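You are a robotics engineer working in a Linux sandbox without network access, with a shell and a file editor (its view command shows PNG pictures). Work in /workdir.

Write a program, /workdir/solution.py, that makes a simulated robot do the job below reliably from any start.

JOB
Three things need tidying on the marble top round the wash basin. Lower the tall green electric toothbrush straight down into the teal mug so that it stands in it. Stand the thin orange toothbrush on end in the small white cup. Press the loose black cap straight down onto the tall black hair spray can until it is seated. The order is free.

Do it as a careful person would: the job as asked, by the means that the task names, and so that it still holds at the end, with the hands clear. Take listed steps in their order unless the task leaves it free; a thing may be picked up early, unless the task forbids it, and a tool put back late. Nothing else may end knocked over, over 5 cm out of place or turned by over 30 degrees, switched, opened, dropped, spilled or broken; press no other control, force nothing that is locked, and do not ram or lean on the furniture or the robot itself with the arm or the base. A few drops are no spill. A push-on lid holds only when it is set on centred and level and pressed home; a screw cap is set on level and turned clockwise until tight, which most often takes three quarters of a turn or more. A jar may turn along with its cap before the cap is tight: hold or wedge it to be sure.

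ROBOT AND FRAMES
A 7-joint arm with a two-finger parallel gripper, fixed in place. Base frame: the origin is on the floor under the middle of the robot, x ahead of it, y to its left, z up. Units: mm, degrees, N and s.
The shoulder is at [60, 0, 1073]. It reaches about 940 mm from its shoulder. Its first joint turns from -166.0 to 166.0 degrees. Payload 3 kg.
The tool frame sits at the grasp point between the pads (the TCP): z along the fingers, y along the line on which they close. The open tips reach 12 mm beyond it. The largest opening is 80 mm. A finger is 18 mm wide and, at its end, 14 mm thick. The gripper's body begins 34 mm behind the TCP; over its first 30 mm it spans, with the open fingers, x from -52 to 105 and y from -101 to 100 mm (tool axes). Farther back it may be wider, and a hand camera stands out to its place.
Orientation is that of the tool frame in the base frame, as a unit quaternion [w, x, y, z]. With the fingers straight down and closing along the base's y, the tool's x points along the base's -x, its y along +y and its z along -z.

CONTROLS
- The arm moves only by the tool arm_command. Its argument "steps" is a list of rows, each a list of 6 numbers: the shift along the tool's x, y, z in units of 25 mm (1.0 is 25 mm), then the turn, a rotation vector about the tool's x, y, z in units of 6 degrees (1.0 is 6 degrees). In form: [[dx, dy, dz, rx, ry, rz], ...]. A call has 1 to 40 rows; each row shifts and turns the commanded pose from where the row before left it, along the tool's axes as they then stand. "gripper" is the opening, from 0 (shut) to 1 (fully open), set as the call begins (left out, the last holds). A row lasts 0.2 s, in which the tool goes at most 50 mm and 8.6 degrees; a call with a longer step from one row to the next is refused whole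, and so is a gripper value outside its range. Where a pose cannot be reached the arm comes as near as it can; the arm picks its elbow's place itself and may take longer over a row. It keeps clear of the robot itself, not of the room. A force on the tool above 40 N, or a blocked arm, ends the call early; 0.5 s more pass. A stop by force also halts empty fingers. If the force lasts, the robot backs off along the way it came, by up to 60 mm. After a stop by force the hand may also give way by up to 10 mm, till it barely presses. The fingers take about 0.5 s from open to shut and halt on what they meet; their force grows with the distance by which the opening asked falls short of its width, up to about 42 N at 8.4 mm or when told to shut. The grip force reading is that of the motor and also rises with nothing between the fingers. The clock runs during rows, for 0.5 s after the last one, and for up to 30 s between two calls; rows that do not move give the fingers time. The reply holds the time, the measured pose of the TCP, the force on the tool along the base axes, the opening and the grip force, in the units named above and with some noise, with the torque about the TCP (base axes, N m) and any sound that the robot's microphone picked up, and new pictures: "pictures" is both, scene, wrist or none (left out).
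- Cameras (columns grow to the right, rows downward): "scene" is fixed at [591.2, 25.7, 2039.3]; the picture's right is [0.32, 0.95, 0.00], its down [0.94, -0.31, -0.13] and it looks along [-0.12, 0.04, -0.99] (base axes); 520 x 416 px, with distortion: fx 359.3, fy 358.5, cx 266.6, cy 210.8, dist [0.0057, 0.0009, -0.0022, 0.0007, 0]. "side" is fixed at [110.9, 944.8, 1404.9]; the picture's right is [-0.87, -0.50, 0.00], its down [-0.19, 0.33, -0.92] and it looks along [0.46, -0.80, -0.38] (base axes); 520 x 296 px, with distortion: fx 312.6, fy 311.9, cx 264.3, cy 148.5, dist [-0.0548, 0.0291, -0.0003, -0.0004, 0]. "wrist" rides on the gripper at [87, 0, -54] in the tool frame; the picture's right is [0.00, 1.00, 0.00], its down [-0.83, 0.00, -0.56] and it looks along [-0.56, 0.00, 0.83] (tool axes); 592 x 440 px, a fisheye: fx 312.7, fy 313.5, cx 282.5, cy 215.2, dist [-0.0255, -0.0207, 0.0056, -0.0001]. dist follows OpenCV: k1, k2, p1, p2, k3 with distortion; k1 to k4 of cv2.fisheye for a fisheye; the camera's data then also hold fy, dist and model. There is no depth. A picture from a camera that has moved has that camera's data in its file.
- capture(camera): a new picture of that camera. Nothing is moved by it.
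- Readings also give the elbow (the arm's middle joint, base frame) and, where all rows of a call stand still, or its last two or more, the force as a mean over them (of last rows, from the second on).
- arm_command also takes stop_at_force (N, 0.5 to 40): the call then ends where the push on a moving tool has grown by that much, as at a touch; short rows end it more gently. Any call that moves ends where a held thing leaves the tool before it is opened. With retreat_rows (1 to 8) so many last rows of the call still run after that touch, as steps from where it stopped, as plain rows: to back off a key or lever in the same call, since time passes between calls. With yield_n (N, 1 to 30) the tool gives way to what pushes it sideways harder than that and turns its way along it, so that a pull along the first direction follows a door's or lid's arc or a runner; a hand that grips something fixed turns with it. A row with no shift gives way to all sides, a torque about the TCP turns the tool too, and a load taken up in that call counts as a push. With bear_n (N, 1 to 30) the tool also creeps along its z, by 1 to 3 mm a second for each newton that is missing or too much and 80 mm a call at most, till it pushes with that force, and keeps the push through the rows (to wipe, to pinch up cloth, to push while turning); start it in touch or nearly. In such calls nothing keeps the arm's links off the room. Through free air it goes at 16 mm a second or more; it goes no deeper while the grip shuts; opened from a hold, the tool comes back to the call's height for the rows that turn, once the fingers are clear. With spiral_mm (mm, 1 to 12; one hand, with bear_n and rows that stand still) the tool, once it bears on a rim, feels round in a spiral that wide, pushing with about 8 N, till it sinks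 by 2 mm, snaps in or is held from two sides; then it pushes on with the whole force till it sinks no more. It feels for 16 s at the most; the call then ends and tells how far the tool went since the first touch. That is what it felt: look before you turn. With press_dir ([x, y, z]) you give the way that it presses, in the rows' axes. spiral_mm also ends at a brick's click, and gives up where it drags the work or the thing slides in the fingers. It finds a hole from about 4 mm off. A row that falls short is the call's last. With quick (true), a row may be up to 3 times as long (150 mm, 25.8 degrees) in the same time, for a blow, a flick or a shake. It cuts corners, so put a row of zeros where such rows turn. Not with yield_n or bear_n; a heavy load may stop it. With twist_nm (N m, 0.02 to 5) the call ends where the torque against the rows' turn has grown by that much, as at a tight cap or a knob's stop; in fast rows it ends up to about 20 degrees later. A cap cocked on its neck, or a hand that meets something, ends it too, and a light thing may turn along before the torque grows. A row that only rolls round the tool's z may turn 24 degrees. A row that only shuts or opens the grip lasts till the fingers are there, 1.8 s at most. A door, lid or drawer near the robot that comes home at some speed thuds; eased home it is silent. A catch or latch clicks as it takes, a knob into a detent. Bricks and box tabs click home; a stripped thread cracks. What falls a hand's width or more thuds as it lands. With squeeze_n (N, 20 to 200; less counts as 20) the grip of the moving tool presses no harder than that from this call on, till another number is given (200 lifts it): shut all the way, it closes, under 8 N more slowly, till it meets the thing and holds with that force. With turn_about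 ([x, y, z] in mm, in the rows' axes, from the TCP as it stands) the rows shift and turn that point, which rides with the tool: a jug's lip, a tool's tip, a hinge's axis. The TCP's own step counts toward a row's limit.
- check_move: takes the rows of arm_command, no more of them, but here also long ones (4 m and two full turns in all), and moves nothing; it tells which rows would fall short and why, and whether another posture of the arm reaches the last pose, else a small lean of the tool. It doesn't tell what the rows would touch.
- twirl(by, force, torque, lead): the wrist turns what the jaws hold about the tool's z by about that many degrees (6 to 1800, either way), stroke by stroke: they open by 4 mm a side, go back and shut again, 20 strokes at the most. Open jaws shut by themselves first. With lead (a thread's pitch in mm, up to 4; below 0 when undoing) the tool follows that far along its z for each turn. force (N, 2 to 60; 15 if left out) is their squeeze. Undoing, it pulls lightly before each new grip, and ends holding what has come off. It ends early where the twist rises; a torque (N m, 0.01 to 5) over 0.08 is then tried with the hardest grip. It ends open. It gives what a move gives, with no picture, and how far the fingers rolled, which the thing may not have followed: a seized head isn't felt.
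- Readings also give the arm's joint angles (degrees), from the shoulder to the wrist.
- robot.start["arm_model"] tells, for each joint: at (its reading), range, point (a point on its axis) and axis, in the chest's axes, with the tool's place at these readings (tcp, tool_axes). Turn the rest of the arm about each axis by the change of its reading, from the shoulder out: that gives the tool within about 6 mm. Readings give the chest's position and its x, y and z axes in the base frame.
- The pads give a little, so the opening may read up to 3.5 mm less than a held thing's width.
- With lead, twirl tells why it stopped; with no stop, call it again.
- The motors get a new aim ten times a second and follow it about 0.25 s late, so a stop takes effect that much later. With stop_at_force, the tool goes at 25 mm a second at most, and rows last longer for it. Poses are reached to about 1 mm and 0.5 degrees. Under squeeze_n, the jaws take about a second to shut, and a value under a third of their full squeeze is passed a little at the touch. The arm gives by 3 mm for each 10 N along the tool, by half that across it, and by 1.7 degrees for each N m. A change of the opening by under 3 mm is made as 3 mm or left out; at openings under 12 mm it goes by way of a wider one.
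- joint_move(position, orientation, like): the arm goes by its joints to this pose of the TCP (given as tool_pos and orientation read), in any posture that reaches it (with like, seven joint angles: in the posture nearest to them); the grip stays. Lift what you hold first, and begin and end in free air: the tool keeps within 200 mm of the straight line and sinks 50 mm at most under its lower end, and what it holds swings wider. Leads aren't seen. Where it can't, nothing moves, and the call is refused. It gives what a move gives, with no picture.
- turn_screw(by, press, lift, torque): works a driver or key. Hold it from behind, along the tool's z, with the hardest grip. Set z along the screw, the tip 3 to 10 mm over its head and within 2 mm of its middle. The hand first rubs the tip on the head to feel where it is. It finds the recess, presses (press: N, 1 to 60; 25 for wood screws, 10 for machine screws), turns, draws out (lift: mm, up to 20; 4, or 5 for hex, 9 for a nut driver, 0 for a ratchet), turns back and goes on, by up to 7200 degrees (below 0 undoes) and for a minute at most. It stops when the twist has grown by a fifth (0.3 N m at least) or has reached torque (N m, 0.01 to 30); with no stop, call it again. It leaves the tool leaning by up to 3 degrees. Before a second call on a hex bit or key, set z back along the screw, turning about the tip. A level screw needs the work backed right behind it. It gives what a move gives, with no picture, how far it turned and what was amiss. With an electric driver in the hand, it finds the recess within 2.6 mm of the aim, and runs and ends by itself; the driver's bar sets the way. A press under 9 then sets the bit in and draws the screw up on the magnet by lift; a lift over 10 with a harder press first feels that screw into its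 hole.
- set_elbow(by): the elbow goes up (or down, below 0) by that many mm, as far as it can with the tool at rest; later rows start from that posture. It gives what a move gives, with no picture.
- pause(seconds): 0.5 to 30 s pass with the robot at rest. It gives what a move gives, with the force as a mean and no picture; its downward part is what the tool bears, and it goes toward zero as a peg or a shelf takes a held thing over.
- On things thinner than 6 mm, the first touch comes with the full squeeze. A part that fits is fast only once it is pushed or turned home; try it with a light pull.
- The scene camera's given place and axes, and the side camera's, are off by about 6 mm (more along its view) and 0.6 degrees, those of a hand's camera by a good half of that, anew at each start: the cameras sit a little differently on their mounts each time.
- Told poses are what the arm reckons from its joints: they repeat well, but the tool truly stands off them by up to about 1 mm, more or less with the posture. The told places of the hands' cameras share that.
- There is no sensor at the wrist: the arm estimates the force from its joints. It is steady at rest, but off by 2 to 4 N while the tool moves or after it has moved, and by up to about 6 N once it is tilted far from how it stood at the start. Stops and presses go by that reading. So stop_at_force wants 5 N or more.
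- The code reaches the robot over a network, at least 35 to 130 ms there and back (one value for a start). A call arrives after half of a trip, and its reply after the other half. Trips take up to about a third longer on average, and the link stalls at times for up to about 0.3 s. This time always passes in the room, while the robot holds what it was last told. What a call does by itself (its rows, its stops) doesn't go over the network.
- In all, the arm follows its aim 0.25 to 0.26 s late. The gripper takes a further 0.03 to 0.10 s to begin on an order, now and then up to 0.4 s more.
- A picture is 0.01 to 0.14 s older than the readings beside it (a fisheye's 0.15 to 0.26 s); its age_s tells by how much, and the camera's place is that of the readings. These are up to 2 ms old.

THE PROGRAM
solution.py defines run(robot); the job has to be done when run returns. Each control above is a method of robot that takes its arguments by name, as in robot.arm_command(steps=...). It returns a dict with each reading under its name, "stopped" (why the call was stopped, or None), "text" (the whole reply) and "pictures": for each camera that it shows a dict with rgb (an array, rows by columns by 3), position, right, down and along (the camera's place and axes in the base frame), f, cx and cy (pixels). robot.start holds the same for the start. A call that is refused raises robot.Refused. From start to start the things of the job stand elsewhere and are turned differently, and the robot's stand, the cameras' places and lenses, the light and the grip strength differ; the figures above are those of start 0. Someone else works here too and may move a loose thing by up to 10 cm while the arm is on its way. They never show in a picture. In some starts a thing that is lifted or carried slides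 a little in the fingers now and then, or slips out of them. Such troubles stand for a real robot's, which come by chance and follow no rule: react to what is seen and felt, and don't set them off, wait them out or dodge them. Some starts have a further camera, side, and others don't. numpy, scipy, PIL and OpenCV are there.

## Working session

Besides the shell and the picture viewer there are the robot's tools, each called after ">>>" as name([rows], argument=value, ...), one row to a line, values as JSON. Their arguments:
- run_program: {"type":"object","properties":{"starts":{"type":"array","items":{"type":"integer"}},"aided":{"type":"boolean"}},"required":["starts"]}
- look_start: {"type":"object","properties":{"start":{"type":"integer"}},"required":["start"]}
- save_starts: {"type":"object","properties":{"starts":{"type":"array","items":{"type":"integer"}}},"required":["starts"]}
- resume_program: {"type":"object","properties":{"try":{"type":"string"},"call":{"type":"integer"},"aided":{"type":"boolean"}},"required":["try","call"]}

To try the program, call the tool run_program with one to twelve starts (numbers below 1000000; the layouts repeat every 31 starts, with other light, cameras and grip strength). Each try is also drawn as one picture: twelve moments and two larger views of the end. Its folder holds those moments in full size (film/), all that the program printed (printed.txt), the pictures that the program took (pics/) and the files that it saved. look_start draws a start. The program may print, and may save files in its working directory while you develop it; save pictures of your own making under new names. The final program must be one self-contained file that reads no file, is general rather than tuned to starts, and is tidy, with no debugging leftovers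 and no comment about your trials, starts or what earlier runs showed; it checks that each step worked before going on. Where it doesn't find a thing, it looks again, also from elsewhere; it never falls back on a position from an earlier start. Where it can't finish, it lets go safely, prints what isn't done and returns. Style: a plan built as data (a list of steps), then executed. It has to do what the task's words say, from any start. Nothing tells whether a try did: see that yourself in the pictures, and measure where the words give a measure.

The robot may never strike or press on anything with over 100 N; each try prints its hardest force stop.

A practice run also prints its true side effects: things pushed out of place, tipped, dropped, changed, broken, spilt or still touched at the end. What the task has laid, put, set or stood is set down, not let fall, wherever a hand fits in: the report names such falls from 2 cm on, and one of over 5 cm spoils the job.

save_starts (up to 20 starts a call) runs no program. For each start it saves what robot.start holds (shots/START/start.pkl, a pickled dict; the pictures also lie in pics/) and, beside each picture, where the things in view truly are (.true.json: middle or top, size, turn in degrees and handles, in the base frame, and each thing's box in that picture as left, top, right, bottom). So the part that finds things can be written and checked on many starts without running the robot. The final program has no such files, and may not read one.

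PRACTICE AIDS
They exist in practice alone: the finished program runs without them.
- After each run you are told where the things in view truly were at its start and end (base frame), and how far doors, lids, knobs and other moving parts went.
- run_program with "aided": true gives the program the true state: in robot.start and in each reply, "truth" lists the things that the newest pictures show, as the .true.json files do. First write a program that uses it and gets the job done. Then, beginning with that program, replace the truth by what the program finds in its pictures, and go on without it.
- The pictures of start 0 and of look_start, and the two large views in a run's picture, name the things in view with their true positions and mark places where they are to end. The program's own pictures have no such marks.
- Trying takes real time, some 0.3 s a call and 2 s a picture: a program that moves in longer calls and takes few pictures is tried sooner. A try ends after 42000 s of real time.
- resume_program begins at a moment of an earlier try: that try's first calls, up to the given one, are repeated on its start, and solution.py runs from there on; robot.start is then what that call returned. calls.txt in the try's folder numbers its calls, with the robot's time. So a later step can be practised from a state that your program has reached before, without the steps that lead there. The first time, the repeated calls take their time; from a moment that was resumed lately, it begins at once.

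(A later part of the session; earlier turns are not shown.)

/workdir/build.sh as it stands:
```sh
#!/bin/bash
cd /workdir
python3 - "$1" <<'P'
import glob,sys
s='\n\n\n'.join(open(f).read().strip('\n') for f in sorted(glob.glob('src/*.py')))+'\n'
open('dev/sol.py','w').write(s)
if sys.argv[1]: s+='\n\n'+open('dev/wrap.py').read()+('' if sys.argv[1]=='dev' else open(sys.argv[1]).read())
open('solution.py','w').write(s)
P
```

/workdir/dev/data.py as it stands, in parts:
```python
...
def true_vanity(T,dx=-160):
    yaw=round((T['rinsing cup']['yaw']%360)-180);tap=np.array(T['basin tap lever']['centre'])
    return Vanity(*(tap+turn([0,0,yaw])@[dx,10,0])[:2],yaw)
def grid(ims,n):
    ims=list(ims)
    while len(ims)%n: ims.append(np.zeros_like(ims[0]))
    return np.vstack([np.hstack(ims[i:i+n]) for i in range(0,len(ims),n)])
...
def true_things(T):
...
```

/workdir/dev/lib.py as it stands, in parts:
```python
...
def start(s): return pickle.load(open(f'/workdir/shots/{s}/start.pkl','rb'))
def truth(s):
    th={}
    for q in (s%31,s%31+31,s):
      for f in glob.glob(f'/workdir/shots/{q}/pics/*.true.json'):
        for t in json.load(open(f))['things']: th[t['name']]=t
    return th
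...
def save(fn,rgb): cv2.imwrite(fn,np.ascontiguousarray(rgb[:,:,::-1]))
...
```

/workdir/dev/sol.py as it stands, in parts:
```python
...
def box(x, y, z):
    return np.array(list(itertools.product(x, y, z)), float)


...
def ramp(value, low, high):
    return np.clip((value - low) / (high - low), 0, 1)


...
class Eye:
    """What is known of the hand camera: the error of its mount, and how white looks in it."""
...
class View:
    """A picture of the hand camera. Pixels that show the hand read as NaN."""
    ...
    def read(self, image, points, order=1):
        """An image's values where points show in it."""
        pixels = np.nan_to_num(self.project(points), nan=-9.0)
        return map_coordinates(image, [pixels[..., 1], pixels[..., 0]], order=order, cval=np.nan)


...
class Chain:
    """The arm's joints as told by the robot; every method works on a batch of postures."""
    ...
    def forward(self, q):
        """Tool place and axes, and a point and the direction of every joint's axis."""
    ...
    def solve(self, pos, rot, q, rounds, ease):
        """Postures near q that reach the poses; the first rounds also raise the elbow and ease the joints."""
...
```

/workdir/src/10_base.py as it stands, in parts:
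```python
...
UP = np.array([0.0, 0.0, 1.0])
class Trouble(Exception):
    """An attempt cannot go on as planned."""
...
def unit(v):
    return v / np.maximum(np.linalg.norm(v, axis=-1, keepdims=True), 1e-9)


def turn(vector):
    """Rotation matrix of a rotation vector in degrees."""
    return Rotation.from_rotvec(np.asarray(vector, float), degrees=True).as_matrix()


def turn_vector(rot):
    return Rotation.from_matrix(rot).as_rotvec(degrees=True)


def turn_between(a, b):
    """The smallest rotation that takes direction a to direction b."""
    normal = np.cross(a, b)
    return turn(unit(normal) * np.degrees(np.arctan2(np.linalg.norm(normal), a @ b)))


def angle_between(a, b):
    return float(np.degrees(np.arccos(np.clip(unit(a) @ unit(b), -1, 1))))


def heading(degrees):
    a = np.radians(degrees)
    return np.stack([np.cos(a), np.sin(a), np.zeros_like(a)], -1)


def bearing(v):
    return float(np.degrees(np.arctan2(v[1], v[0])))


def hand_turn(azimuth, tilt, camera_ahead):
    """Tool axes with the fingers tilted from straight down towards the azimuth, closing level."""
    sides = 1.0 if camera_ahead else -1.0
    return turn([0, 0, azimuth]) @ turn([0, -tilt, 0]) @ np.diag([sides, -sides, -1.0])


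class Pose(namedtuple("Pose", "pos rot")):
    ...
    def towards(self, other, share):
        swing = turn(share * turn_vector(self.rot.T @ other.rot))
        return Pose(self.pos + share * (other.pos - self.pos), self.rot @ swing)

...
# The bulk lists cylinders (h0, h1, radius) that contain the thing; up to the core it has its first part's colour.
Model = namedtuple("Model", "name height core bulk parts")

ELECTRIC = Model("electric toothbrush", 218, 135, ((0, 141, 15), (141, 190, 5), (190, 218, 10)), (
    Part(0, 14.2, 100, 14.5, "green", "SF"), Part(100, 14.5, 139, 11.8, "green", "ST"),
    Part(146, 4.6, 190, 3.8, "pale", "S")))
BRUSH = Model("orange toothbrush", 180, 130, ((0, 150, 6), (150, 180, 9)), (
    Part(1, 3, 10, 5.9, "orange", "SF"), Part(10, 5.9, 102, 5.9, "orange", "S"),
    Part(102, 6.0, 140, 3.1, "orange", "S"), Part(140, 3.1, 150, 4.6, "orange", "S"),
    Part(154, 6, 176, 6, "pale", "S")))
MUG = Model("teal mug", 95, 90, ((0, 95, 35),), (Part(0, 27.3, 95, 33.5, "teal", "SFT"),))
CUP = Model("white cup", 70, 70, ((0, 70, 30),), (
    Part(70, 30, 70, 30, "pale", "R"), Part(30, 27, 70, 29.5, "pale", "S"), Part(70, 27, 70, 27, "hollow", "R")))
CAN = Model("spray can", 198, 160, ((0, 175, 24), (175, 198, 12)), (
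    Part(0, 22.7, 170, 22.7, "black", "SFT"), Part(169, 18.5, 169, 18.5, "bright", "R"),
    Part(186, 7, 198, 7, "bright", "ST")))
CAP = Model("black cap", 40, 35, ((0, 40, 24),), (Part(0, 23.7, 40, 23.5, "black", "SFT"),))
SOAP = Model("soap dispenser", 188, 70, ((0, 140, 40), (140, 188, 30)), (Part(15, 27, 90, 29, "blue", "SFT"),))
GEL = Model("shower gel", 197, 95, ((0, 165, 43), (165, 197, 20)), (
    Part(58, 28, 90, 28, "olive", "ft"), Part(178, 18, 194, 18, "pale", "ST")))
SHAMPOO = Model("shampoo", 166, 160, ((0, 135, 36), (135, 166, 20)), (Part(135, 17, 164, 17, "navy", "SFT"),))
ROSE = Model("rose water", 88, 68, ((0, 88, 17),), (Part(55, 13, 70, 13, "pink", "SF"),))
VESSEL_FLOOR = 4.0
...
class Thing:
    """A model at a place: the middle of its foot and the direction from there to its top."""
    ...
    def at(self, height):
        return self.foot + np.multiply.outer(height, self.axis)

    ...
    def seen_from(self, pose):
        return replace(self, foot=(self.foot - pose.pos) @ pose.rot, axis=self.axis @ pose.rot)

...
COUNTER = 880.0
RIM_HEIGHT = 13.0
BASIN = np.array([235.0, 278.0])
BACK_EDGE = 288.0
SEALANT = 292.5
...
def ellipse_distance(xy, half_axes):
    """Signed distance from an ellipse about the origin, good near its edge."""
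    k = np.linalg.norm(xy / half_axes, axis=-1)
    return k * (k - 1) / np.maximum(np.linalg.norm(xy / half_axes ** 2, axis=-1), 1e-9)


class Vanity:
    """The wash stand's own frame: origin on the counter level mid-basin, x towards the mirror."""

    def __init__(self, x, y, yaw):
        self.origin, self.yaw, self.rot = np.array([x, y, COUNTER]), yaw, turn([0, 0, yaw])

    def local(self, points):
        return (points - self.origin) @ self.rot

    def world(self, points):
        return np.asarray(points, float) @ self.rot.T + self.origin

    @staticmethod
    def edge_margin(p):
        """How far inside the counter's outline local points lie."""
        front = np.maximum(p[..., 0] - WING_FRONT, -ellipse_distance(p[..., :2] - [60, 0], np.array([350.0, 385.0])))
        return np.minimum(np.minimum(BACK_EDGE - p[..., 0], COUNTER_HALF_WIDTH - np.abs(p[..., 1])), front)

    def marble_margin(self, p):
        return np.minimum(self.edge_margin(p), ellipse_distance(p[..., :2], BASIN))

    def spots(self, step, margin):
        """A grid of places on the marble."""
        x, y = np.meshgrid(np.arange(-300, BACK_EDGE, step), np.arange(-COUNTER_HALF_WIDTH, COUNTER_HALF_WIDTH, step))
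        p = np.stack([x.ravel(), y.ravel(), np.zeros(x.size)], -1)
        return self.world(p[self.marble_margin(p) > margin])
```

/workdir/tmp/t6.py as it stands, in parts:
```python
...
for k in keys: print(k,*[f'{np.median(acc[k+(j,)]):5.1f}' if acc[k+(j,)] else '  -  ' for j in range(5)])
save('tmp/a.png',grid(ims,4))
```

```bash
cd /workdir
cat > src/45_space.py <<'E'
# ---------------------------------------------------------------- free space

def balls(x, y, z, radius, counts, margin):
    """Spheres (x, y, z, radius) that stand for a box with a margin round it."""
    centres = box(*(np.linspace(low + radius, high - radius, n) for (low, high), n in zip((x, y, z), counts)))
    return np.column_stack([centres, np.full(len(centres), radius + margin)])


def finger_balls(opening):
    w = opening / 2
    shank = np.array([[0, w + 10, -15, 11], [0, w + 14, -23, 12], [0, w + 17, -30, 12]])
    finger = np.vstack([balls((-9, 9), (w, w + 14), (-9, 12), 2, (3, 2, 3), 0), shank])
    return np.vstack([finger, finger * [1, -1, 1, 1]])


BODY_BALLS = np.vstack([
    balls((-20, 20), (-102, 102), (-62, -34), 9, (3, 12, 2), 3), balls((-30, 30), (-102, 102), (-106, -56), 16, (2, 8, 2), 4),
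    balls((-52, -26), (-17, 17), (-88, -42), 8, (2, 2, 3), 3),
    [[x, y, z, 11] for x, z in ((97, -56), (107, -70), (98, -76), (89, -62)) for y in (-7, 7)],
    [[x, 0, z, 12] for x, z in ((45, -88), (60, -83), (75, -77))],
    [[0, 0, z, 52] for z in (-135, -165, -195, -220)], [[0, -72, -142, 32], [0, -50, -142, 32]]])


def hand_balls(opening):
    return np.vstack([finger_balls(opening), BODY_BALLS])


def thing_balls(thing):
    rows = []
    for h0, h1, r in thing.model.bulk:
        inset = min(r, (h1 - h0) / 2)
        rows += [[*thing.at(h), r] for h in np.linspace(h0 + inset, h1 - inset, int((h1 - h0) / max(r, 10)) + 1)]
    return np.array(rows)


def carried(spheres, pos, rot):
    """Spheres of the tool frame in a batch of tool poses."""
    centres = pos[:, None] + spheres[:, :3] @ rot.transpose(0, 2, 1)
    return np.concatenate([centres, np.broadcast_to(spheres[:, 3:], (len(pos), len(spheres), 1))], -1)


def link_balls(points, axes):
    """Spheres round the elbow, forearm and wrist, from the joints' points and axes."""
    wrist, back, side = points[:, 5], -axes[:, 4], axes[:, 5]
    centres = [(points[:, 3], 90), (wrist, 64), (wrist + 70 * side, 58), ((wrist + points[:, 6]) / 2 - 50 * axes[:, 6], 62)]
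    centres += [(wrist + back * d + 70 * side, 50) for d in (70, 140)] + [(wrist + back * d, 70) for d in (210, 280, 350)]
    return np.stack([np.column_stack([c, np.full(len(c), r)]) for c, r in centres], 1)


def corner_distance(a, b):
    """Distance from the region where both a and b are below zero."""
    return np.hypot(np.maximum(a, 0), np.maximum(b, 0)) + np.minimum(np.maximum(a, b), 0)


def thing_distance(points, thing):
    along = (points - thing.foot) @ thing.axis
    radial = np.sqrt(np.maximum(np.sum((points - thing.foot) ** 2, -1) - along ** 2, 0))
    return np.min([corner_distance(radial - r, np.abs(along - (h0 + h1) / 2) - (h1 - h0) / 2)
                   for h0, h1, r in thing.model.bulk], 0)


class Space:
    """The vanity, the walls round it, the robot's own column and some things to keep clear of."""

    def __init__(self, vanity, shoulder, things):
        self.vanity, self.shoulder, self.things = vanity, shoulder, list(things)

    def headroom(self, spheres):
        """For a batch of sets of spheres: the least height over the counter and the bowl."""
        p = self.vanity.local(spheres[..., :3])
        floor = np.minimum(self.vanity.surface(p), 0)
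        return (corner_distance(p[..., 2] - floor, -self.vanity.edge_margin(p)) - spheres[..., 3]).min(-1)

    def clearance(self, spheres, own=False):
        """For a batch of sets of spheres: the least distance from all else. Spheres of the arm's own links say so."""
        points, p = spheres[..., :3], self.vanity.local(spheres[..., :3])
        x, y, z = np.moveaxis(p, -1, 0)
        ring = np.maximum(ellipse_distance(p[..., :2], RIM), -ellipse_distance(p[..., :2] - BOWL_MIDDLE, BOWL))
        tap = np.linalg.norm(np.maximum(np.abs(p - TAP_MIDDLE) - TAP_HALF, 0), axis=-1)
        gaps = [corner_distance(ring, np.abs(z) - RIM_HEIGHT), tap - 5,
                np.where(z > 105, MIRROR_FRAME, BACK_EDGE) - x, SIDE_WALLS - np.abs(y)]
        if not own:
            column = np.linalg.norm((points - self.shoulder)[..., :2], axis=-1)
            gaps.append(corner_distance(column - 150, points[..., 2] - self.shoulder[2] - 150))
        low, high = points.min((0, 1)) - 150, points.max((0, 1)) + 150
        gaps += [thing_distance(points, thing) - 3 for thing in self.things
                 if np.all((low < thing.at(thing.model.height / 2) + 60) & (thing.at(thing.model.height / 2) - 60 < high))]
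        return (np.min(gaps, 0) - spheres[..., 3]).min(-1)

    def room(self, spheres, own=False):
        return np.minimum(self.headroom(spheres), self.clearance(spheres, own))
E
python3 - <<'E'
s=open('/workdir/src/10_base.py').read()
s=s.replace('BACK_EDGE = 288.0','''RIM = np.array([227.0, 269.0])
BOWL_MIDDLE, BOWL = np.array([-25.0, 0.0]), np.array([158.0, 212.0])
BOWL_PROFILE = ((0, 0.25, 0.58, 0.82, 0.96, 1.0), (-122, -119, -60, -33, -27, 13))
TAP_MIDDLE, TAP_HALF = np.array([130.0, -10.0, 40.0]), np.array([68.0, 22.0, 55.0])
SIDE_WALLS, MIRROR_FRAME = 570.0, 274.0
BACK_EDGE = 288.0''')
s=s.replace('''    def marble_margin(self''','''    @staticmethod
    def surface(p):
        """The height of the marble, the basin's rim or its bowl under local points."""
        basin = np.interp(np.linalg.norm((p[..., :2] - BOWL_MIDDLE) / BOWL, axis=-1), *BOWL_PROFILE)
        return np.where(np.linalg.norm(p[..., :2] / RIM, axis=-1) < 1, basin, 0.0)

    def marble_margin(self''')
open('/workdir/src/10_base.py','w').write(s)
E
grep -n "touch\|bowl" runs/005_start17/printed.txt runs/006_start17/printed.txt | head -30; cat runs/005_start17/printed.txt | cut -c1-200 | head -50
```

```text
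LOOK [329.7, 0.2, 1349.9] 79.9 [531.0, 533.0, 889.0] 177.0 0 [580.0, 597.0, 884.0]
['stopped', 'text', 'time_s', 'tool_pos', 'orientation', 'ft_force', 'mean force', 'moment', 'grip_width', 'gripper_force', 'joint angles', 'elbow', "joints allow a turn about the tool's z of", 'chest
LOOK [480.6, 299.8, 1199.8] 79.9 [531.0, 533.0, 889.0] 177.0 0 None
RIMX -416 [271.6, 160.1, 956.2] [0.2, -0.8, -0.5]
RIMX -408 [271.6, 160.1, 956.2] [0.3, -0.7, -0.5]
RIMX -402 [271.6, 160.1, 956.2] [0.3, -0.8, -0.5]
RIMX -398 [271.6, 160.1, 956.2] [0.4, -0.9, -0.5]
RIMX -394 [271.6, 160.1, 956.2] [0.2, -0.8, -0.5]
RIMX -390 [271.6, 160.1, 956.2] [0.2, -0.8, -0.4]
RIMX -386 [271.6, 160.1, 956.2] [0.3, -0.7, -0.7]
RIMX -376 [271.6, 160.1, 956.2] [0.3, -0.9, -0.4]
RIMX -361 [282.0, 154.3, 945.3] [-0.7, 0.2, -1.2]
RIMX -346 [282.0, 154.2, 945.3] [-0.7, 0.4, -1.3]
RIMX -326 [282.0, 154.3, 945.3] [-0.8, 0.4, -1.0]
Traceback (most recent call last):
  File "solution.py", line 92, in run
    a.line([x,145,930],R);a.line([x,145,850],R,step=3,stop_at_force=6);print('RIMX',x-666,a.st['tool_pos'],a.st['ft_force']);a.line([x,145,930],R)
                          ~~~~~~^^^^^^^^^^^^^^^^^^^^^^^^^^^^^^^^^^^^^^
  File "solution.py", line 26, in line
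    o=s.note('line',s.r.arm_command(steps=rows,**kw))
                    ~~~~~~~~~~~~~~~^^^^^^^^^^^^^^^^^
Refused: the rows must be a list of 1 to 40 entries
```

```bash
cd /workdir; cat > src/50_planner.py <<'E'
# ---------------------------------------------------------------- choosing grasps and routes

# How a thing may be held: stations along its axis and slants (angle of the fingers to its axis, whether the
# camera is on the side of its top), each with a penalty; finger openings; the widths that a good grip reads.
Holds = namedtuple("Holds", "stations slants openings widths")
HOLDS = {
    ELECTRIC: Holds({125: 0, 70: 2},
                    {(72, True): 0, (80, True): 0.3, (90, True): 0.8, (55, False): 2.5, (75, False): 2.5},
                    (64, 48), (20, 32)),
    BRUSH: Holds({110: 0, 95: 0.3, 125: 0.3, 80: 1, 165: 1.5, 55: 1.5, 35: 2, 18: 2.5},
                 {(70, True): 0, (80, True): 0, (90, True): 0.3, (105, True): 1, (120, True): 2,
                  (50, False): 2.5, (70, False): 2, (90, False): 2, (108, False): 2.5},
                 (32, 21), (5, 17)),
    CAP: Holds({25: 0},
               {(22, False): 0, (12, False): 0.3, (28, False): 0.4, (0, False): 0.6, (60, False): 4, (80, False): 4,
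                (15, True): 2.5, (40, True): 2.5, (65, True): 3, (90, True): 3},
               (78, 64), (36, 50)),
}
STANDOFF, LIFT, RETREAT = 90.0, 70.0, 70.0

# A pose of the hand at its work, the posture that reaches it, the fingers' opening there and what it costs.
Option = namedtuple("Option", "pose q opening cost")


def stacked(poses):
    return np.array([pose.pos for pose in poses]), np.array([pose.rot for pose in poses])


def tightness(clearance):
    return np.where(clearance < 0, np.inf, 3 * np.exp(-np.maximum(clearance, 0) / 7))


def pinch_height(rot):
    """How high above a surface the TCP must stay for the fingertips to clear it."""
    return np.abs(rot[2]) @ [9, 20, 12] + 1.5


class Planner:
    def __init__(self, chain, vanity, things):
        self.chain, self.vanity, self.things = chain, vanity, things

    def space(self, without=()):
        return Space(self.vanity, self.chain.shoulder, [t for m, t in self.things.items() if m not in without])

    def posture_cost(self, q, space):
        _, _, points, axes = self.chain.forward(q)
        links = space.room(link_balls(points, axes), own=True)
        folded = ramp(q[:, 5], 125, 155) + ramp(points[:, 3, 2], 1200, 1050)
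        return 3 * np.sum(self.chain.strain(q) ** 10, 1) + 3 * folded + tightness(links / 2)

    def reach(self, poses, sweeps, space, near):
        """For each pose the best posture that also follows its sweep (shifts from the pose), and its cost."""
        pos, rot = stacked(poses)
        seeds = np.vstack([near, self.chain.seeds(pos.mean(0))])
        pos, rot, sweeps = (np.repeat(a, len(seeds), 0) for a in (pos, rot, sweeps))
        q, good = self.chain.solve(pos, rot, np.tile(seeds, (len(poses), 1)), 36, 26)
        cost = np.where(good, self.posture_cost(q, space) + np.abs(q - near).max(1) / 250, np.inf)
        for shifts in sweeps.transpose(1, 0, 2):
            moved, good = self.chain.solve(pos + shifts, rot, q, 5, 0)
            good &= np.abs(moved - q).max(1) < 45
            cost += np.where(good, self.posture_cost(moved, space) / 3, np.inf)
        best = cost.reshape(len(poses), -1).argmin(1) + len(seeds) * np.arange(len(poses))
        return q[best], cost[best]

    @staticmethod
    def hand_cost(poses, opening, shifts, space):
        """How tight the room is for the hand in each pose and on the ways that lead from it."""
        pos, rot = stacked(poses)
        spheres = carried(hand_balls(opening), pos, rot)
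        gap = np.where(space.headroom(spheres) < 0, -1.0, space.clearance(spheres))
        for shift, share in itertools.product(shifts.transpose(1, 0, 2), (0.2, 0.5, 1.0)):
            free = np.flatnonzero(gap >= 0)
            if len(free):
                moved = carried(hand_balls(opening), pos[free] + share * shift[free], rot[free])
                gap[free] = np.minimum(gap[free], space.clearance(moved))
        return tightness(gap)

    def options(self, poses, openings, rise, back, space, near, penalty=0.0, keep=12):
        """The poses that hand and arm can take, rise from and back out of, the cheapest first."""
        sweeps = np.array([[rise * UP, -back * pose.rot[:, 2]] for pose in poses])
        costs = np.array([self.hand_cost(poses, w, sweeps, space) + 0.4 * k for k, w in enumerate(openings)])
        cost = costs.min(0) + penalty
        away = np.array([pose.rot[:2, 2] @ unit(pose.pos - self.chain.shoulder)[:2] for pose in poses])
        chosen = [k for k in np.argsort(cost - away)[:keep] if np.isfinite(cost[k])]
        if not chosen:
            return []
        q, strain = self.reach([poses[k] for k in chosen], sweeps[chosen], space, near)
        found = [Option(poses[k], q[i], openings[costs[:, k].argmin()], cost[k] + strain[i]) for i, k in enumerate(chosen)]
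        return sorted((option for option in found if np.isfinite(option.cost)), key=lambda option: option.cost)

    def grasps(self, thing, station, slant):
        """Poses that pinch the thing across its axis, one for each way round it that is worth trying."""
        frame = turn_between(UP, thing.axis)
        if abs(thing.axis[2]) > 0.7:
            rolls = np.arange(0, 360, 12.0)
        else:
            rolls = bearing(-UP @ frame) + np.array([0.0] if thing.model is BRUSH else [0.0, -18, 18])
        middle = thing.at(station)
        floor = COUNTER + self.vanity.surface(self.vanity.local(middle))
        rots = [frame @ hand_turn(roll, *slant) for roll in rolls]
        poses = [Pose(np.append(middle[:2], max(middle[2], floor + pinch_height(rot))), rot) for rot in rots]
        hold = thing.seen_from(poses[0])
        return poses if np.all(thing_distance(BODY_BALLS[:, :3], hold) > BODY_BALLS[:, 3]) else []

    def picks(self, thing, near):
        """For each hold in turn, the least penalised first: its penalty and a function that gives its options."""
        holds, space = HOLDS[thing.model], self.space(without=[thing.model])
        ranked = sorted((a + b, s, slant) for s, a in holds.stations.items() for slant, b in holds.slants.items())
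        for penalty, station, slant in ranked:
            poses = self.grasps(thing, station, slant)
            yield penalty, poses and self.options(poses, holds.openings, LIFT, STANDOFF, space, near, penalty)

    def places(self, hold, goal, hover, near, like=None):
        """Options for bringing a held thing to the goal from above; like asks for a hand turned as given."""
        frame = turn_between(UP, goal.axis)
        level = frame @ turn_between(hold.axis, UP)
        if like is not None:
            like = turn_between(like @ hold.axis, goal.axis) @ like
            rots = [turn(goal.axis * roll) @ like for roll in (0, -8, 8, -20, 20) if roll == 0 or goal.tilt < 45]
        else:
            rots = [turn(goal.axis * roll) @ level for roll in np.arange(0, 360, 10.0)]
        poses = [Pose(goal.foot - rot @ hold.foot, rot) for rot in rots]
        penalty = 0.0 if like is None else np.array([0, 0.5, 0.5, 1, 1][:len(rots)])
        space = self.space(without=[hold.model] + ([CAN] if hold.model is CAP else []))
        return self.options(poses, HOLDS[hold.model].openings, hover, RETREAT, space, near, penalty)

    def transfer(self, thing, goal, hover, near, limit=14.0):
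        """The cheapest pick and place that bring the thing to the goal in one go, or None."""
        best = None
        for penalty, picks in self.picks(thing, near):
            if penalty + 1.5 > limit:
                break
            if not picks or picks[0].cost + 0.5 > limit:
                continue
            like = None if goal.tilt < 45 else turn([0, 0, bearing(goal.axis) - bearing(thing.axis)]) @ picks[0].pose.rot
            places = self.places(thing.seen_from(picks[0].pose), goal, hover, picks[0].q, like)
            for pick, place in itertools.product(picks[:5], places[:5]):
                cost = pick.cost + place.cost + np.abs(pick.q - place.q).max() / 200
                if cost < limit:
                    limit, best = cost, (pick, place, cost)
        return best

    def rests(self, thing, goal):
        """Free places on the marble where the thing can be laid down for a better grasp, the likeliest first."""
        spots, height = self.vanity.spots(25, 30), thing.model.height
        space, found = self.space(without=[thing.model]), []
        for angle in np.arange(0, 360, 20.0):
            axis = heading(angle)
            line = spots[:, None] + np.linspace(-0.5, 0.5, 7)[:, None] * height * axis
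            free = np.minimum(self.vanity.marble_margin(self.vanity.local(line)).min(1),
                              space.clearance(np.concatenate([line + 20 * UP, 0 * line[..., :1]], -1)) + 15)
            score = (np.minimum(free, 60) / 20 - 2 * axis @ unit((goal.foot - self.chain.shoulder) * [1, 1, 0])
                     - np.linalg.norm(spots - thing.foot, axis=1) / 400)
            for k in np.argsort(-np.where(free > 22, score, -99))[:2]:
                if free[k] > 22:
                    found.append((score[k], Thing(thing.model, line[k, 0] + thing.model.rest_height * UP, axis)))
        return [rest for _, rest in sorted(found, key=lambda pair: -pair[0])[:10]]

    def route(self, start, end, spheres, without):
        """Postures that lead from start to end through free air, with the hand and its load given as spheres."""
        space, hub = self.space(without), self.vanity.world([-110, 0, 360])

        def clearances(q):
            pos, rot, points, axes = self.chain.forward(q)
            return np.minimum(space.room(carried(spheres, pos, rot)), space.room(link_balls(points, axes), own=True))

        def eased(q, shifts):
            pose = self.chain.pose(q)
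            pos = np.array([pose.pos + rise * UP + share * (hub - pose.pos) for rise, share in shifts])
            moved, good = self.chain.solve(pos, pose.rot[None], np.tile(q, (len(pos), 1)), 12, 0)
            return list(moved[good])

        def passable(a, b):
            key = a.tobytes() + b.tobytes()
            if key not in known:
                q = a + np.linspace(0, 1, int(np.abs(b - a).max() / 2) + 2)[:, None] * (b - a)
                leeway = [max(gap, 0) - 2 + np.abs(q - at).max(1) * 0.7 for at, gap in ends]
                known[key] = np.all(clearances(q) > np.minimum(np.min(leeway, 0), margin))
            return known[key]

        ends = list(zip((start, end), clearances(np.array([start, end]))))
        shifts = [(60, 0), (130, 0), (0, 0.3), (70, 0.4), (140, 0.4), (30, 0.8)]
        outs, ins = [start] + eased(start, shifts), [end] + eased(end, shifts)
        middles = [[]] + [[q] for q in eased((start + end) / 2, [(0, 0.5), (0, 1), (100, 0.8)])]
        paths = [[start, a, *middle, b, end] for a in outs for middle in middles for b in ins]
        paths.sort(key=lambda path: np.abs(np.diff(path, axis=0)).max(1).sum() + np.abs(np.diff(path, axis=0)).sum() / 5)
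        for margin in (25, 10):
            known = {}
            for path in paths:
                if all(a is b or passable(a, b) for a, b in zip(path, path[1:])):
                    return [b for a, b in zip(path, path[1:]) if a is not b]
        raise Trouble("no free way for the arm")
E
python3 - <<'E'
s=open('/workdir/src/10_base.py').read()
s=s.replace('''Model = namedtuple("Model", "name height core bulk parts")''','''Model = namedtuple("Model", "name height core rest_height bulk parts")''')
s=s.replace('218, 135, (','218, 135, 14.5, (').replace('180, 130, (','180, 130, 5, (').replace('95, 90, (','95, 90, 31, (').replace('70, 70, (','70, 70, 28, (').replace('198, 160, (','198, 160, 23.5, (').replace('40, 35, (','40, 35, 24, (').replace('188, 70, (','188, 70, 30, (').replace('197, 95, (','197, 95, 27, (').replace('166, 160, (','166, 160, 22, (').replace('88, 68, (','88, 68, 14, (')
open('/workdir/src/10_base.py','w').write(s)
E
cat >> dev/data.py <<'E'
import lib
def layout(s):
    T=truth(s);th=true_things(T)
    cupT=T['rinsing cup'];yaw=round((cupT['yaw']%360)-180);R=turn([0,0,yaw])
    if 'basin tap lever' not in T: return None
    van=true_vanity(T);c=th[CUP].foot
    for m,d in ((MUG,(100,-5)),(CAP,(0,-730)),(GEL,(44,-830)),(SHAMPOO,(148,-802)),(SOAP,(179,-597)),(ROSE,(185,-668))):
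        if m not in th or m is SOAP: th[m]=Thing(m,c+R@[*d,0],UP)
    return van,th
E
./build.sh; cat > tmp/p1.py <<'E'
import sys,time; sys.path.insert(0,'/workdir/dev')
from data import *
def desc(o,th):
    if o is None: return '-'*40
    pick,place,c=o;h=th.seen_from(pick.pose);z=place.pose.rot[:,2]
    return f's{-h.foot@h.axis:3.0f} t{angle_between(-h.axis,UP):3.0f}{"A" if h.axis[0]>0 else "B"} w{pick.opening} pk{pick.cost:4.1f} pl{place.cost:4.1f} az{bearing(z):4.0f} dq{abs(pick.q-place.q).max():3.0f}'
for s in range(31):
    L=layout(s)
    if L is None: print(s,'no tap');continue
    van,th=L;st=lib.start(s);ch=Chain(st);P=Planner(ch,van,th);q=np.array([0,-30,0,110,0,90,0.]);row=[];t0=time.time()
    for m,tg,h,hov in ((ELECTRIC,MUG,4,116),(BRUSH,CUP,4,91),(CAP,CAN,170,50)):
        if m not in th or tg not in th: row.append('?'*40);continue
        goal=Thing(m,th[tg].at(h),UP);o=P.transfer(th[m],goal,hov,q);row.append(desc(o,th[m]))
        if m is BRUSH: row[-1]+=f' [{van.local(th[m].at(90))[:2].round()} {bearing(th[m].axis)-van.yaw:4.0f}]'
        th[m]=goal
    print(f'{s:2d}',' | '.join(row),f'{time.time()-t0:.0f}s',flush=True)
E
python3 tmp/p1.py
```

```text
 0 s125 t 72A w64 pk 0.4 pl 0.7 az  70 dq 21 | s 95 t 80A w32 pk 1.1 pl 0.8 az -20 dq 82 [[-36. 315.]   -8] | s 25 t 22B w78 pk 0.4 pl 0.4 az -20 dq 33 1s
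 1 s125 t 72A w64 pk 0.4 pl 0.8 az  70 dq 30 | ---------------------------------------- [[ 42. 324.]  -11] | s 25 t 22B w78 pk 1.0 pl 0.1 az -30 dq 26 1s
 2 s125 t 72A w64 pk 0.8 pl 0.5 az  -0 dq 19 | s 95 t 90A w32 pk 1.8 pl 0.8 az -20 dq 82 [[-10. 309.]    0] | s 25 t 22B w78 pk 0.5 pl 0.4 az -20 dq 33 1s
 3 s125 t 72A w64 pk 0.4 pl 0.7 az  70 dq 28 | s165 t 50B w32 pk 5.8 pl 0.3 az  70 dq 65 [[149. 342.] -164] | s 25 t 22B w78 pk 0.8 pl 0.1 az -30 dq 27 1s
 4 s125 t 72A w64 pk 0.3 pl 0.8 az  70 dq 40 | s110 t 70A w32 pk 0.9 pl 0.4 az  -0 dq 72 [[198. 309.] -135] | s 25 t 22B w78 pk 0.8 pl 0.1 az -30 dq 25 1s
5 no tap
 6 s125 t 72A w64 pk 0.4 pl 0.8 az  70 dq 34 | s 95 t 90A w32 pk 1.9 pl 0.9 az  -0 dq 98 [[ 28. 307.]    9] | s 25 t 28B w78 pk 1.8 pl 2.1 az   0 dq 69 1s
7 no tap
8 no tap
 9 s125 t 72A w64 pk 0.3 pl 0.8 az  70 dq 48 | s125 t 80A w32 pk 5.0 pl 0.7 az  80 dq109 [[200. 288.]  124] | s 25 t 22B w78 pk 0.7 pl 0.2 az -30 dq 40 1s
10 no tap
11 no tap
12 s125 t 72A w64 pk 0.4 pl 0.5 az  10 dq 24 | s 95 t105A w32 pk 3.7 pl 2.5 az  10 dq 99 [[134. 289.]   -4] | s 25 t 22B w78 pk 1.0 pl 0.2 az -30 dq 26 1s
13 s125 t 72A w64 pk 0.3 pl 0.6 az  80 dq 29 | s 80 t 90A w32 pk 4.5 pl 3.1 az -10 dq102 [[168. 290.]  152] | s 25 t 22B w78 pk 0.7 pl 0.1 az -20 dq 27 1s
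14 s125 t 72A w64 pk 0.3 pl 0.7 az  70 dq 42 | s165 t 70A w32 pk 2.5 pl 0.4 az  10 dq 92 [[134. 323.] -166] | s 25 t 22B w78 pk 1.4 pl 0.3 az -60 dq 27 1s
15 s125 t 72A w64 pk 0.3 pl 0.7 az  70 dq 43 | ---------------------------------------- [[173. 315.]   12] | s 25 t 28B w78 pk 1.5 pl 2.1 az   0 dq 68 1s
16 s125 t 72A w64 pk 0.5 pl 0.6 az  40 dq 17 | ---------------------------------------- [[122. 315.]  160] | s 25 t 22B w78 pk 0.7 pl 0.8 az -50 dq 41 0s
17 s125 t 72A w64 pk 0.3 pl 0.5 az  -0 dq 28 | s110 t 70A w32 pk 0.5 pl 0.5 az  20 dq101 [[ 24. 328.]  177] | s 25 t 22B w78 pk 0.6 pl 0.2 az -40 dq 32 1s
18 no tap
19 s125 t 72A w64 pk 0.4 pl 0.8 az  70 dq 38 | ---------------------------------------- [[204. 297.]    8] | s 25 t 28B w78 pk 2.3 pl 2.1 az   0 dq 69 1s
20 s125 t 72A w64 pk 0.3 pl 0.6 az  -0 dq 40 | s165 t 70A w32 pk 1.8 pl 0.4 az  10 dq 99 [[ 77. 365.] -173] | s 25 t 28B w78 pk 2.2 pl 2.1 az   0 dq 70 1s
21 no tap
22 s125 t 72A w64 pk 0.3 pl 0.7 az  20 dq 44 | s110 t105A w32 pk 5.1 pl 2.4 az  10 dq103 [[175. 301.]  -47] | s 25 t 22B w78 pk 0.8 pl 0.2 az -40 dq 25 1s
23 no tap
24 s125 t 72A w64 pk 0.4 pl 0.5 az  -0 dq 24 | s110 t 80A w32 pk 1.0 pl 0.5 az  -0 dq 96 [[-42. 304.] -173] | s 25 t 22B w78 pk 0.5 pl 0.1 az -20 dq 27 1s
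25 no tap
26 s125 t 72A w64 pk 0.4 pl 0.7 az  70 dq 32 | ---------------------------------------- [[ 74. 289.]  180] | s 25 t 22B w78 pk 0.9 pl 0.1 az   0 dq 24 0s
27 no tap
28 no tap
29 no tap
30 no tap
```

```bash
cd /workdir; python3 - <<'E'
s=open('dev/data.py').read()
s=s.replace("    T=truth(s);th=true_things(T)\n","""    T=truth(s);import glob,pickle
    for f in sorted(glob.glob('/workdir/runs/*_start*/log.pkl')):
        if int(f.split('start')[1].split('/')[0])%31==s and 'basin tap lever' not in T and int(f.split('runs/')[1][:3])>=7:
            for n,k,o in pickle.load(open(f,'rb'))[:12]: T.update({t['name']:t for t in o.get('truth',[])})
    th=true_things(T)
""")
open('dev/data.py','w').write(s)
E
cat > tmp/p2.py <<'E'
import sys,time; sys.path.insert(0,'/workdir/dev')
from data import *
ims=[]
for s in range(31):
    L=layout(s)
    if L is None: continue
    van,th=L;st=lib.start(s);ch=Chain(st);P=Planner(ch,van,th);q=np.array([0,-30,0,110,0,90,0.])
    th[ELECTRIC]=Thing(ELECTRIC,th[MUG].at(4),UP);b=th[BRUSH];goal=Thing(BRUSH,th[CUP].at(4),UP)
    o=P.transfer(b,goal,91,q)
    im=np.full((420,360,3),255,np.uint8);px=lambda p:tuple(np.round([600-van.local(p)[1],300-van.local(p)[0]]).astype(int).tolist())
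    cv2.ellipse(im,(600,300),(269,227),0,0,360,(0,0,255));cv2.rectangle(im,(120,12),(600,397),(0,0,0))
    for m in (MUG,CUP): cv2.circle(im,px(th[m].foot),m.bulk[0][2],(0,150,150),2)
    cv2.line(im,px(b.foot),px(b.at(180)),(255,120,0),10);cv2.circle(im,px(b.at(170)),7,(0,0,0),-1)
    cv2.putText(im,f'{s} {o[2] if o else -1:.1f}',(5,30),0,.8,(200,0,0),2);ims.append(cv2.resize(im,None,fx=.7,fy=.7,interpolation=cv2.INTER_AREA))
    if o is None or o[2]>7:
        r=[]
        for pen,pk in P.picks(b,q):
            if pk: h=b.seen_from(pk[0].pose);r.append(f's{-h.foot@h.axis:.0f}t{angle_between(-h.axis,UP):.0f}{"A" if h.axis[0]>0 else "B"}w{pk[0].opening}:{pk[0].cost:.1f}')
        print(s,r[:14],len(r))
save('tmp/a.png',grid(ims,7))
E
python3 tmp/p2.py
```

```text
1 ['s35t90Aw32:3.6', 's18t70Aw32:5.9', 's18t80Aw32:3.6', 's55t105Aw32:4.4', 's18t90Aw32:3.3', 's35t105Aw32:3.5', 's18t105Aw32:3.9', 's55t120Aw32:4.1', 's35t90Bw32:5.1', 's35t120Aw32:4.4', 's55t108Bw32:5.5', 's18t70Bw32:7.6', 's18t90Bw32:4.9', 's18t120Aw32:4.9'] 16
7 [] 0
8 [] 0
13 ['s80t90Aw32:4.5', 's55t80Aw32:2.6', 's55t90Aw32:4.4', 's35t70Aw32:3.8'] 4
15 ['s55t90Aw32:4.7', 's35t80Aw32:3.9', 's35t90Aw32:3.7', 's18t70Aw32:4.4', 's18t80Aw32:4.0', 's55t105Aw32:3.8', 's18t90Aw32:4.2', 's35t105Aw32:4.3', 's80t120Aw32:4.6', 's18t105Aw32:4.8', 's55t90Bw32:6.0', 's55t120Aw32:4.7', 's35t90Bw32:5.0', 's35t120Aw32:5.2'] 20
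16 [] 0
19 ['s18t90Aw32:4.6', 's35t105Aw32:4.5', 's18t105Aw32:4.5', 's55t120Aw32:6.3', 's35t120Aw32:5.1', 's18t90Bw32:6.0', 's18t120Aw32:5.5', 's35t108Bw32:5.5', 's18t108Bw32:5.8'] 9
22 ['s110t105Aw32:5.1', 's95t105Aw32:6.2', 's110t108Bw32:7.0', 's95t108Bw32:9.3'] 4
26 [] 0
27 ['s80t90Aw32:3.7', 's55t80Aw32:3.4'] 2
```

View /workdir/tmp/a.png

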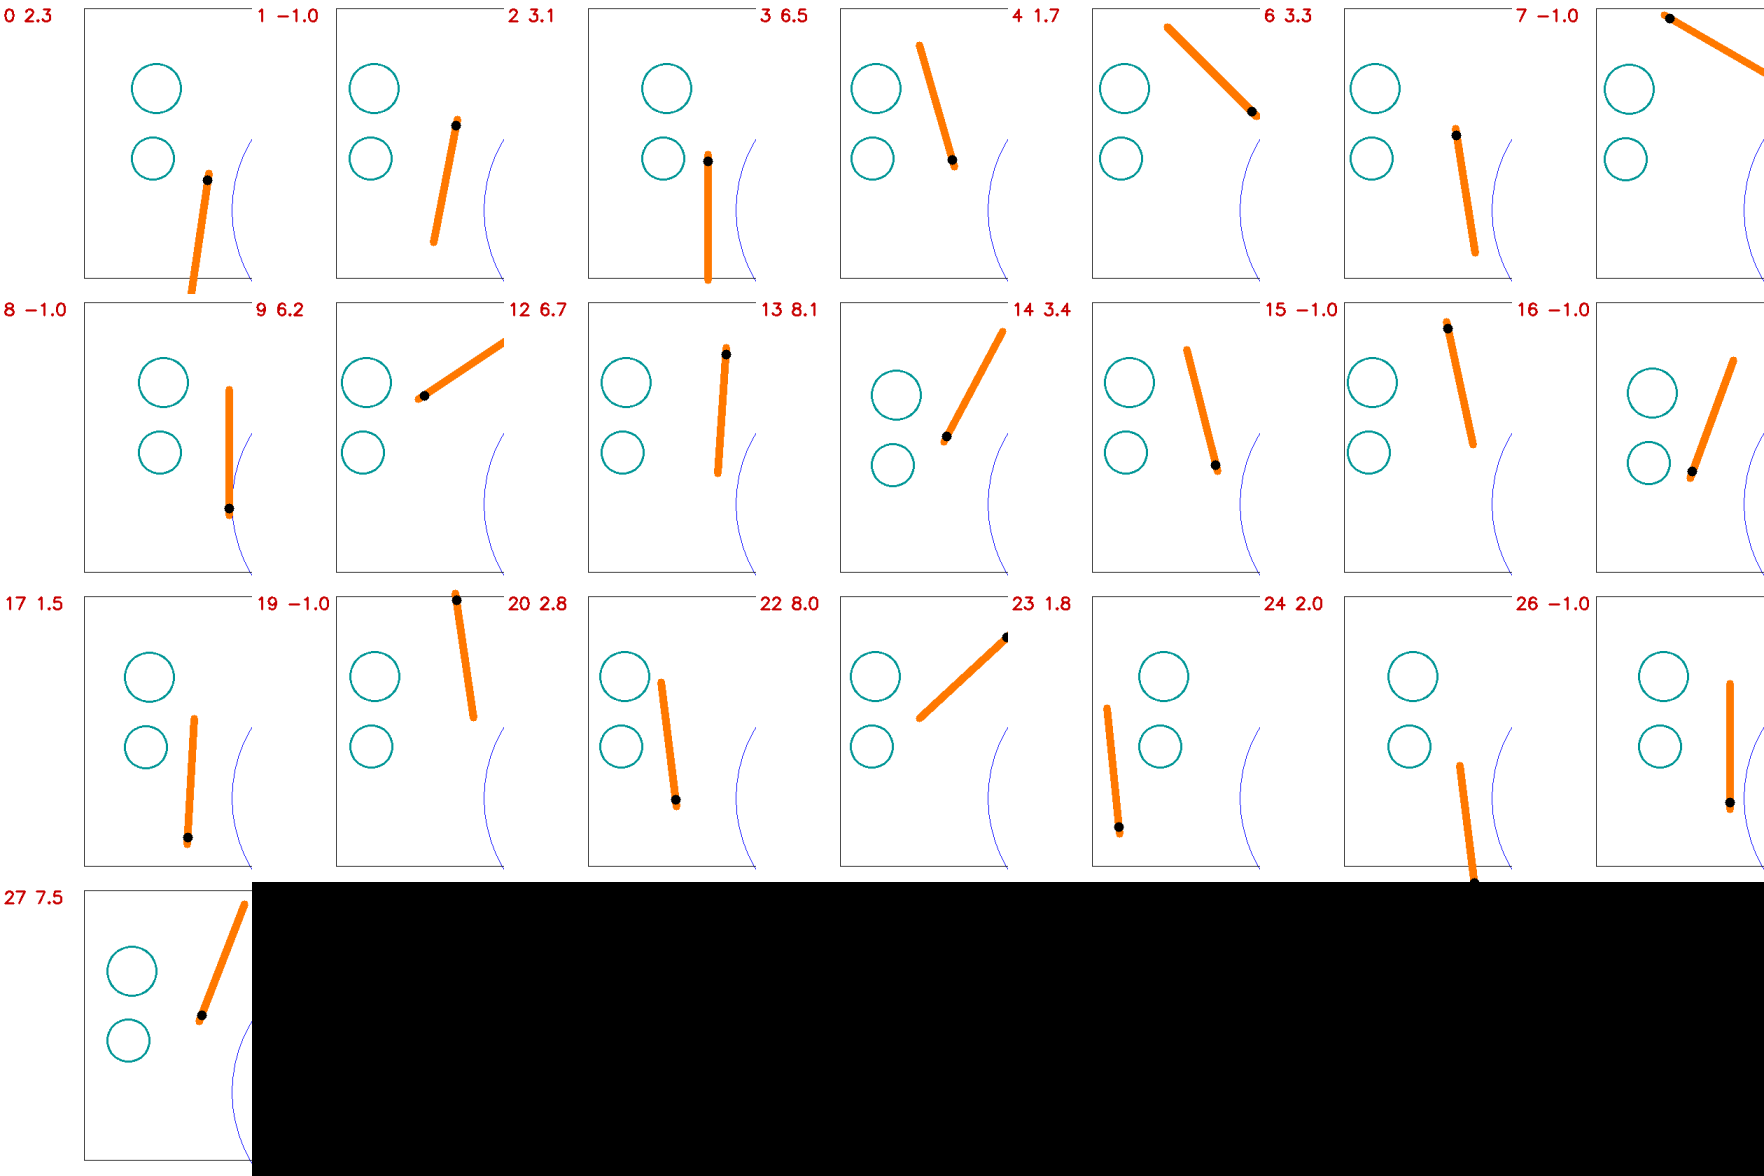

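```bash
cd /workdir; cat > src/60_arm.py <<'E'
# ---------------------------------------------------------------- driving the arm

class Arm:
    """The robot's controls in terms of poses. Rows count from the commanded pose, which is kept as the aim."""

    def __init__(self, robot):
        self.robot, self.chain, self.eye = robot, Chain(robot.start), Eye()
        self.note(robot.start)

    def note(self, reply, aim=None):
        w, x, y, z = reply["orientation"]
        self.pose = Pose(np.array(reply["tool_pos"], float), Rotation.from_quat([x, y, z, w]).as_matrix())
        self.q, self.opening = np.array(reply["joint angles"], float), float(reply["grip_width"])
        self.force, self.heard = np.array(reply["ft_force"], float), str(reply.get("heard") or "")
        self.stopped = reply.get("stopped")
        self.aim = self.pose if aim is None or self.stopped else aim
        return reply

    def rows(self, target, step):
        distance, angle = self.aim.gap(target)
        count = int(min(max(distance / step, angle / 5) + 1, 36))
        poses = [self.aim.towards(target, k / count) for k in range(count + 1)]
        return [[*map(float, (b.pos - a.pos) @ a.rot / 25), *map(float, turn_vector(a.rot.T @ b.rot) / 6)]
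                for a, b in zip(poses, poses[1:])]

    def glide(self, target, step=15.0, pressing=False, **options):
        """Straight to the target. True if it got there, False if a touch or anything else ended the move."""
        self.note(self.robot.arm_command(steps=self.rows(target, step) + [STILL], **options), target)
        if not pressing and self.pose.gap(target)[0] > 3:
            self.aim = self.pose
            return False
        return not self.stopped

    def swing(self, path):
        """Along a path of postures, in joint moves short enough to keep to it."""
        for end in path:
            start = self.q
            count = int(np.abs(end - start).max() / 45) + 1
            for k in range(1, count + 1):
                q = start + (end - start) * k / count
                pose = self.chain.pose(q)
                x, y, z, w = map(float, Rotation.from_matrix(pose.rot).as_quat())
                self.note(self.robot.joint_move(position=pose.pos.tolist(), orientation=[w, x, y, z], like=q.tolist()))
                if self.stopped:
                    raise Trouble(f"the arm was stopped on its way ({self.stopped})")

    def grip(self, opening, **options):
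        self.note(self.robot.arm_command(steps=[STILL] * 5, gripper=min(opening / 80, 1.0), **options), self.aim)

    def look(self):
        reply = self.note(self.robot.arm_command(steps=[STILL] * 2, pictures="wrist"), self.aim)
        return View(self.eye, reply["pictures"]["wrist"], self.pose, self.opening)


STILL = [0.0] * 6
E
cat > dev/t_probe.py <<'E'
def _true(robot):
    T={t['name']:t for t in robot.start['truth']}
    for n,k,o in robot.log: T.update({t['name']:t for t in o.get('truth',[])})
    return T
def _run(robot):
    np.set_printoptions(precision=1,suppress=True)
    arm=Arm(robot);ch=arm.chain
    def jump(pose):
        q,ok=ch.solve(pose.pos[None],pose.rot[None],np.vstack([arm.q,ch.seeds(pose.pos)]),50,40)
        c=np.abs(q-arm.q).max(1)/200+(ch.strain(q)**6).sum(1)+1e3*~ok;arm.swing([q[c.argmin()]])
    jump(Pose(np.array([330,0,1350.]),hand_turn(0,0,False)));arm.look();T=_true(robot)
    V=Vanity(*(np.array(T['basin tap lever']['centre'][:2])+[-160,10]),0)
    arm.grip(0)
    def probe(x,y,rot,top=45,low=-10):
        arm.glide(Pose(V.world([x,y,top]),rot),20);arm.glide(Pose(V.world([x,y,low]),rot),1.5,stop_at_force=6)
        z=V.local(arm.pose.pos)[2];f=arm.force[2];arm.glide(Pose(V.world([x,y,top]),rot),20);return round(z+f*.3,1)
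    R=hand_turn(0,0,False);jump(Pose(V.world([-40,-350,230]),R))
    for name,r in (('flat',[0,0,0]),('roll10',[10,0,0]),('roll20',[20,0,0]),('roll30',[-30,0,0]),('pitch20',[0,-20,0]),('pitch40',[0,40,0])):
        print(name,probe(-40,-350,turn(r)@R,40,0))
    arm.glide(Pose(V.world([-40,-350,150]),R));arm.glide(Pose(V.world([0,0,200]),R),25)
    # rim at several bearings: tool y radial, so the outer finger face (14 from the TCP) meets it
    for t in (0,25,50,-25):
        e=np.array([235*np.sin(np.radians(t)),278*np.cos(np.radians(t))]);n=unit(e/BASIN**2);rot=turn([0,0,bearing(n)-90])@R
        if t in (25,): rot=hand_turn(bearing(n)+180,0,True);half=9
        elif t==50: rot=hand_turn(bearing(n)+180,0,True);half=9
        else: half=14
        if t in (25,50): rot=hand_turn(bearing(n),0,False)
        p=e+n*(half+3)
        arm.glide(Pose(V.world([*(e-n*60),130]),rot),20);arm.glide(Pose(V.world([*p,130]),rot),20);
        out=[]
        for z in (15,21):
            arm.glide(Pose(V.world([*p,z]),rot),5,stop_at_force=8);arm.glide(Pose(V.world([*(e-n*15),z]),rot),1.5,stop_at_force=6)
            out.append(round(float((V.local(arm.pose.pos)[:2]-e)@n-half),1));arm.glide(Pose(V.world([*p,z]),rot))
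        arm.glide(Pose(V.world([*p,130]),rot));print('rim',t,out,'top',probe(*(e-n*25),rot,45,10));arm.glide(Pose(V.world([*(e-n*25),130]),rot))
    arm.glide(Pose(V.world([0,100,130]),R),20)
    for x,y in ((0,100),(0,0),(-50,0),(-100,0),(-140,0),(40,60),(80,70),(-60,100)):
        arm.glide(Pose(V.world([x,y,60]),R),20);arm.glide(Pose(V.world([x,y,-130]),R),5,stop_at_force=6);print('bowl',x,y,V.local(arm.pose.pos)-[0,0,12],arm.force);arm.glide(Pose(V.world([x,y,60]),R),20)
    arm.glide(Pose(V.world([0,0,300]),R),20)
E
./build.sh dev/t_probe.py; python3 - <<'E'
import sys; sys.path.insert(0,'/workdir/dev')
from data import *
for s in (4,13,15,19,22,9,7,26,8):
    van,th=layout(s);print(s,van.origin,*[f'{m.name[-8:]} {van.local(t.foot)[:2].round()}' for m,t in th.items() if m in (ELECTRIC,CUP,CAP,CAN)])
E
```

```text
4 [506. 105. 880.] othbrush [-69. 405.] hite cup [ 74. 439.] pray can [ 185. -256.] lack cap [  74. -291.]
13 [506. 105. 880.] othbrush [-38. 355.] hite cup [ 56. 405.] pray can [ 140. -282.] lack cap [  56. -325.]
15 [506.  55. 880.] othbrush [-45. 288.] hite cup [ 74. 445.] pray can [ 244. -290.] lack cap [  74. -285.]
19 [506. 155. 880.] othbrush [ 15. 350.] hite cup [ 74. 430.] pray can [ 244. -305.] lack cap [  74. -300.]
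22 [506. 205. 880.] othbrush [-20. 323.] hite cup [ 74. 435.] pray can [ 161. -287.] lack cap [  74. -295.]
9 [506. 155. 880.] othbrush [-55. 321.] hite cup [ 74. 442.] pray can [ 194. -278.] lack cap [  74. -288.]
7 [ 467.93 -248.79  880.  ] othbrush [137. 309.] hite cup [ 73. 438.] pray can [ 177. -253.] lack cap [  73. -292.]
26 [506. 105. 880.] othbrush [-36. 354.] hite cup [ 74. 389.] pray can [ 154. -263.] lack cap [  74. -341.]
8 [556. 155. 880.] othbrush [  4. 414.] hite cup [ 74. 372.] pray can [ 115. -278.] lack cap [  74. -358.]
```

```bash
cd /workdir; python3 - <<'E'
s=open('dev/t_probe.py').read()
a=s.index("        if t in (25,):");b=s.index("        p=e+n")
s=s[:a]+"        half=9;rot=hand_turn(bearing(n),0,False)\n"+s[b:]
open('dev/t_probe.py','w').write(s)
import sys; sys.path.insert(0,'/workdir/dev')
from data import *
for s in (23,):
    van,th=layout(s);print(s,van.origin,*[f'{m.name[-8:]} {van.local(t.foot)[:2].round()}' for m,t in th.items()])
E
./build.sh dev/t_probe.py
```

```text
23 [556. 155. 880.] othbrush [  1. 355.] othbrush [129. 459.] teal mug [174. 378.] hite cup [ 74. 383.] pray can [ 171. -300.] lack cap [  74. -347.] ower gel [ 118. -447.] shampoo [ 222. -419.] ispenser [ 253. -214.] se water [ 259. -285.]
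```

>>> run_program(starts=[23], aided=true)

```text
start 23: the program crashed; ended at 4 s after 3 calls; force stops 0; side effects: none; picture: runs/008_start23/film.png
truly, at the start (base frame, mm): electric toothbrush middle [557.0, 510.0, 989.0], turned 124.0 degrees; toothbrush middle [595.0, 605.0, 889.0], turned -174.0 degrees; rinsing cup top [630.0, 538.0, 884.0], turned 180.0 degrees; hair spray can middle [727.0, -145.0, 979.0], turned -94.0 degrees
truly, at the end (base frame, mm): electric toothbrush middle [557.0, 510.0, 989.0], turned 124.0 degrees; tooth mug top [730.0, 533.0, 884.0], turned 180.0 degrees; toothbrush middle [595.0, 605.0, 889.0], turned -174.0 degrees; rinsing cup top [630.0, 538.0, 884.0], turned 180.0 degrees; hair spray can middle [727.0, -145.0, 979.0], turned -94.0 degrees
cpu 0 s
Traceback (most recent call last):
  File "solution.py", line 955, in run
    try: _run(spy)
         ~~~~^^^^^
  File "solution.py", line 973, in _run
    V=Vanity(*(np.array(T['basin tap lever']['centre'][:2])+[-160,10]),0)
                        ~^^^^^^^^^^^^^^^^^^^
KeyError: 'basin tap lever'
```

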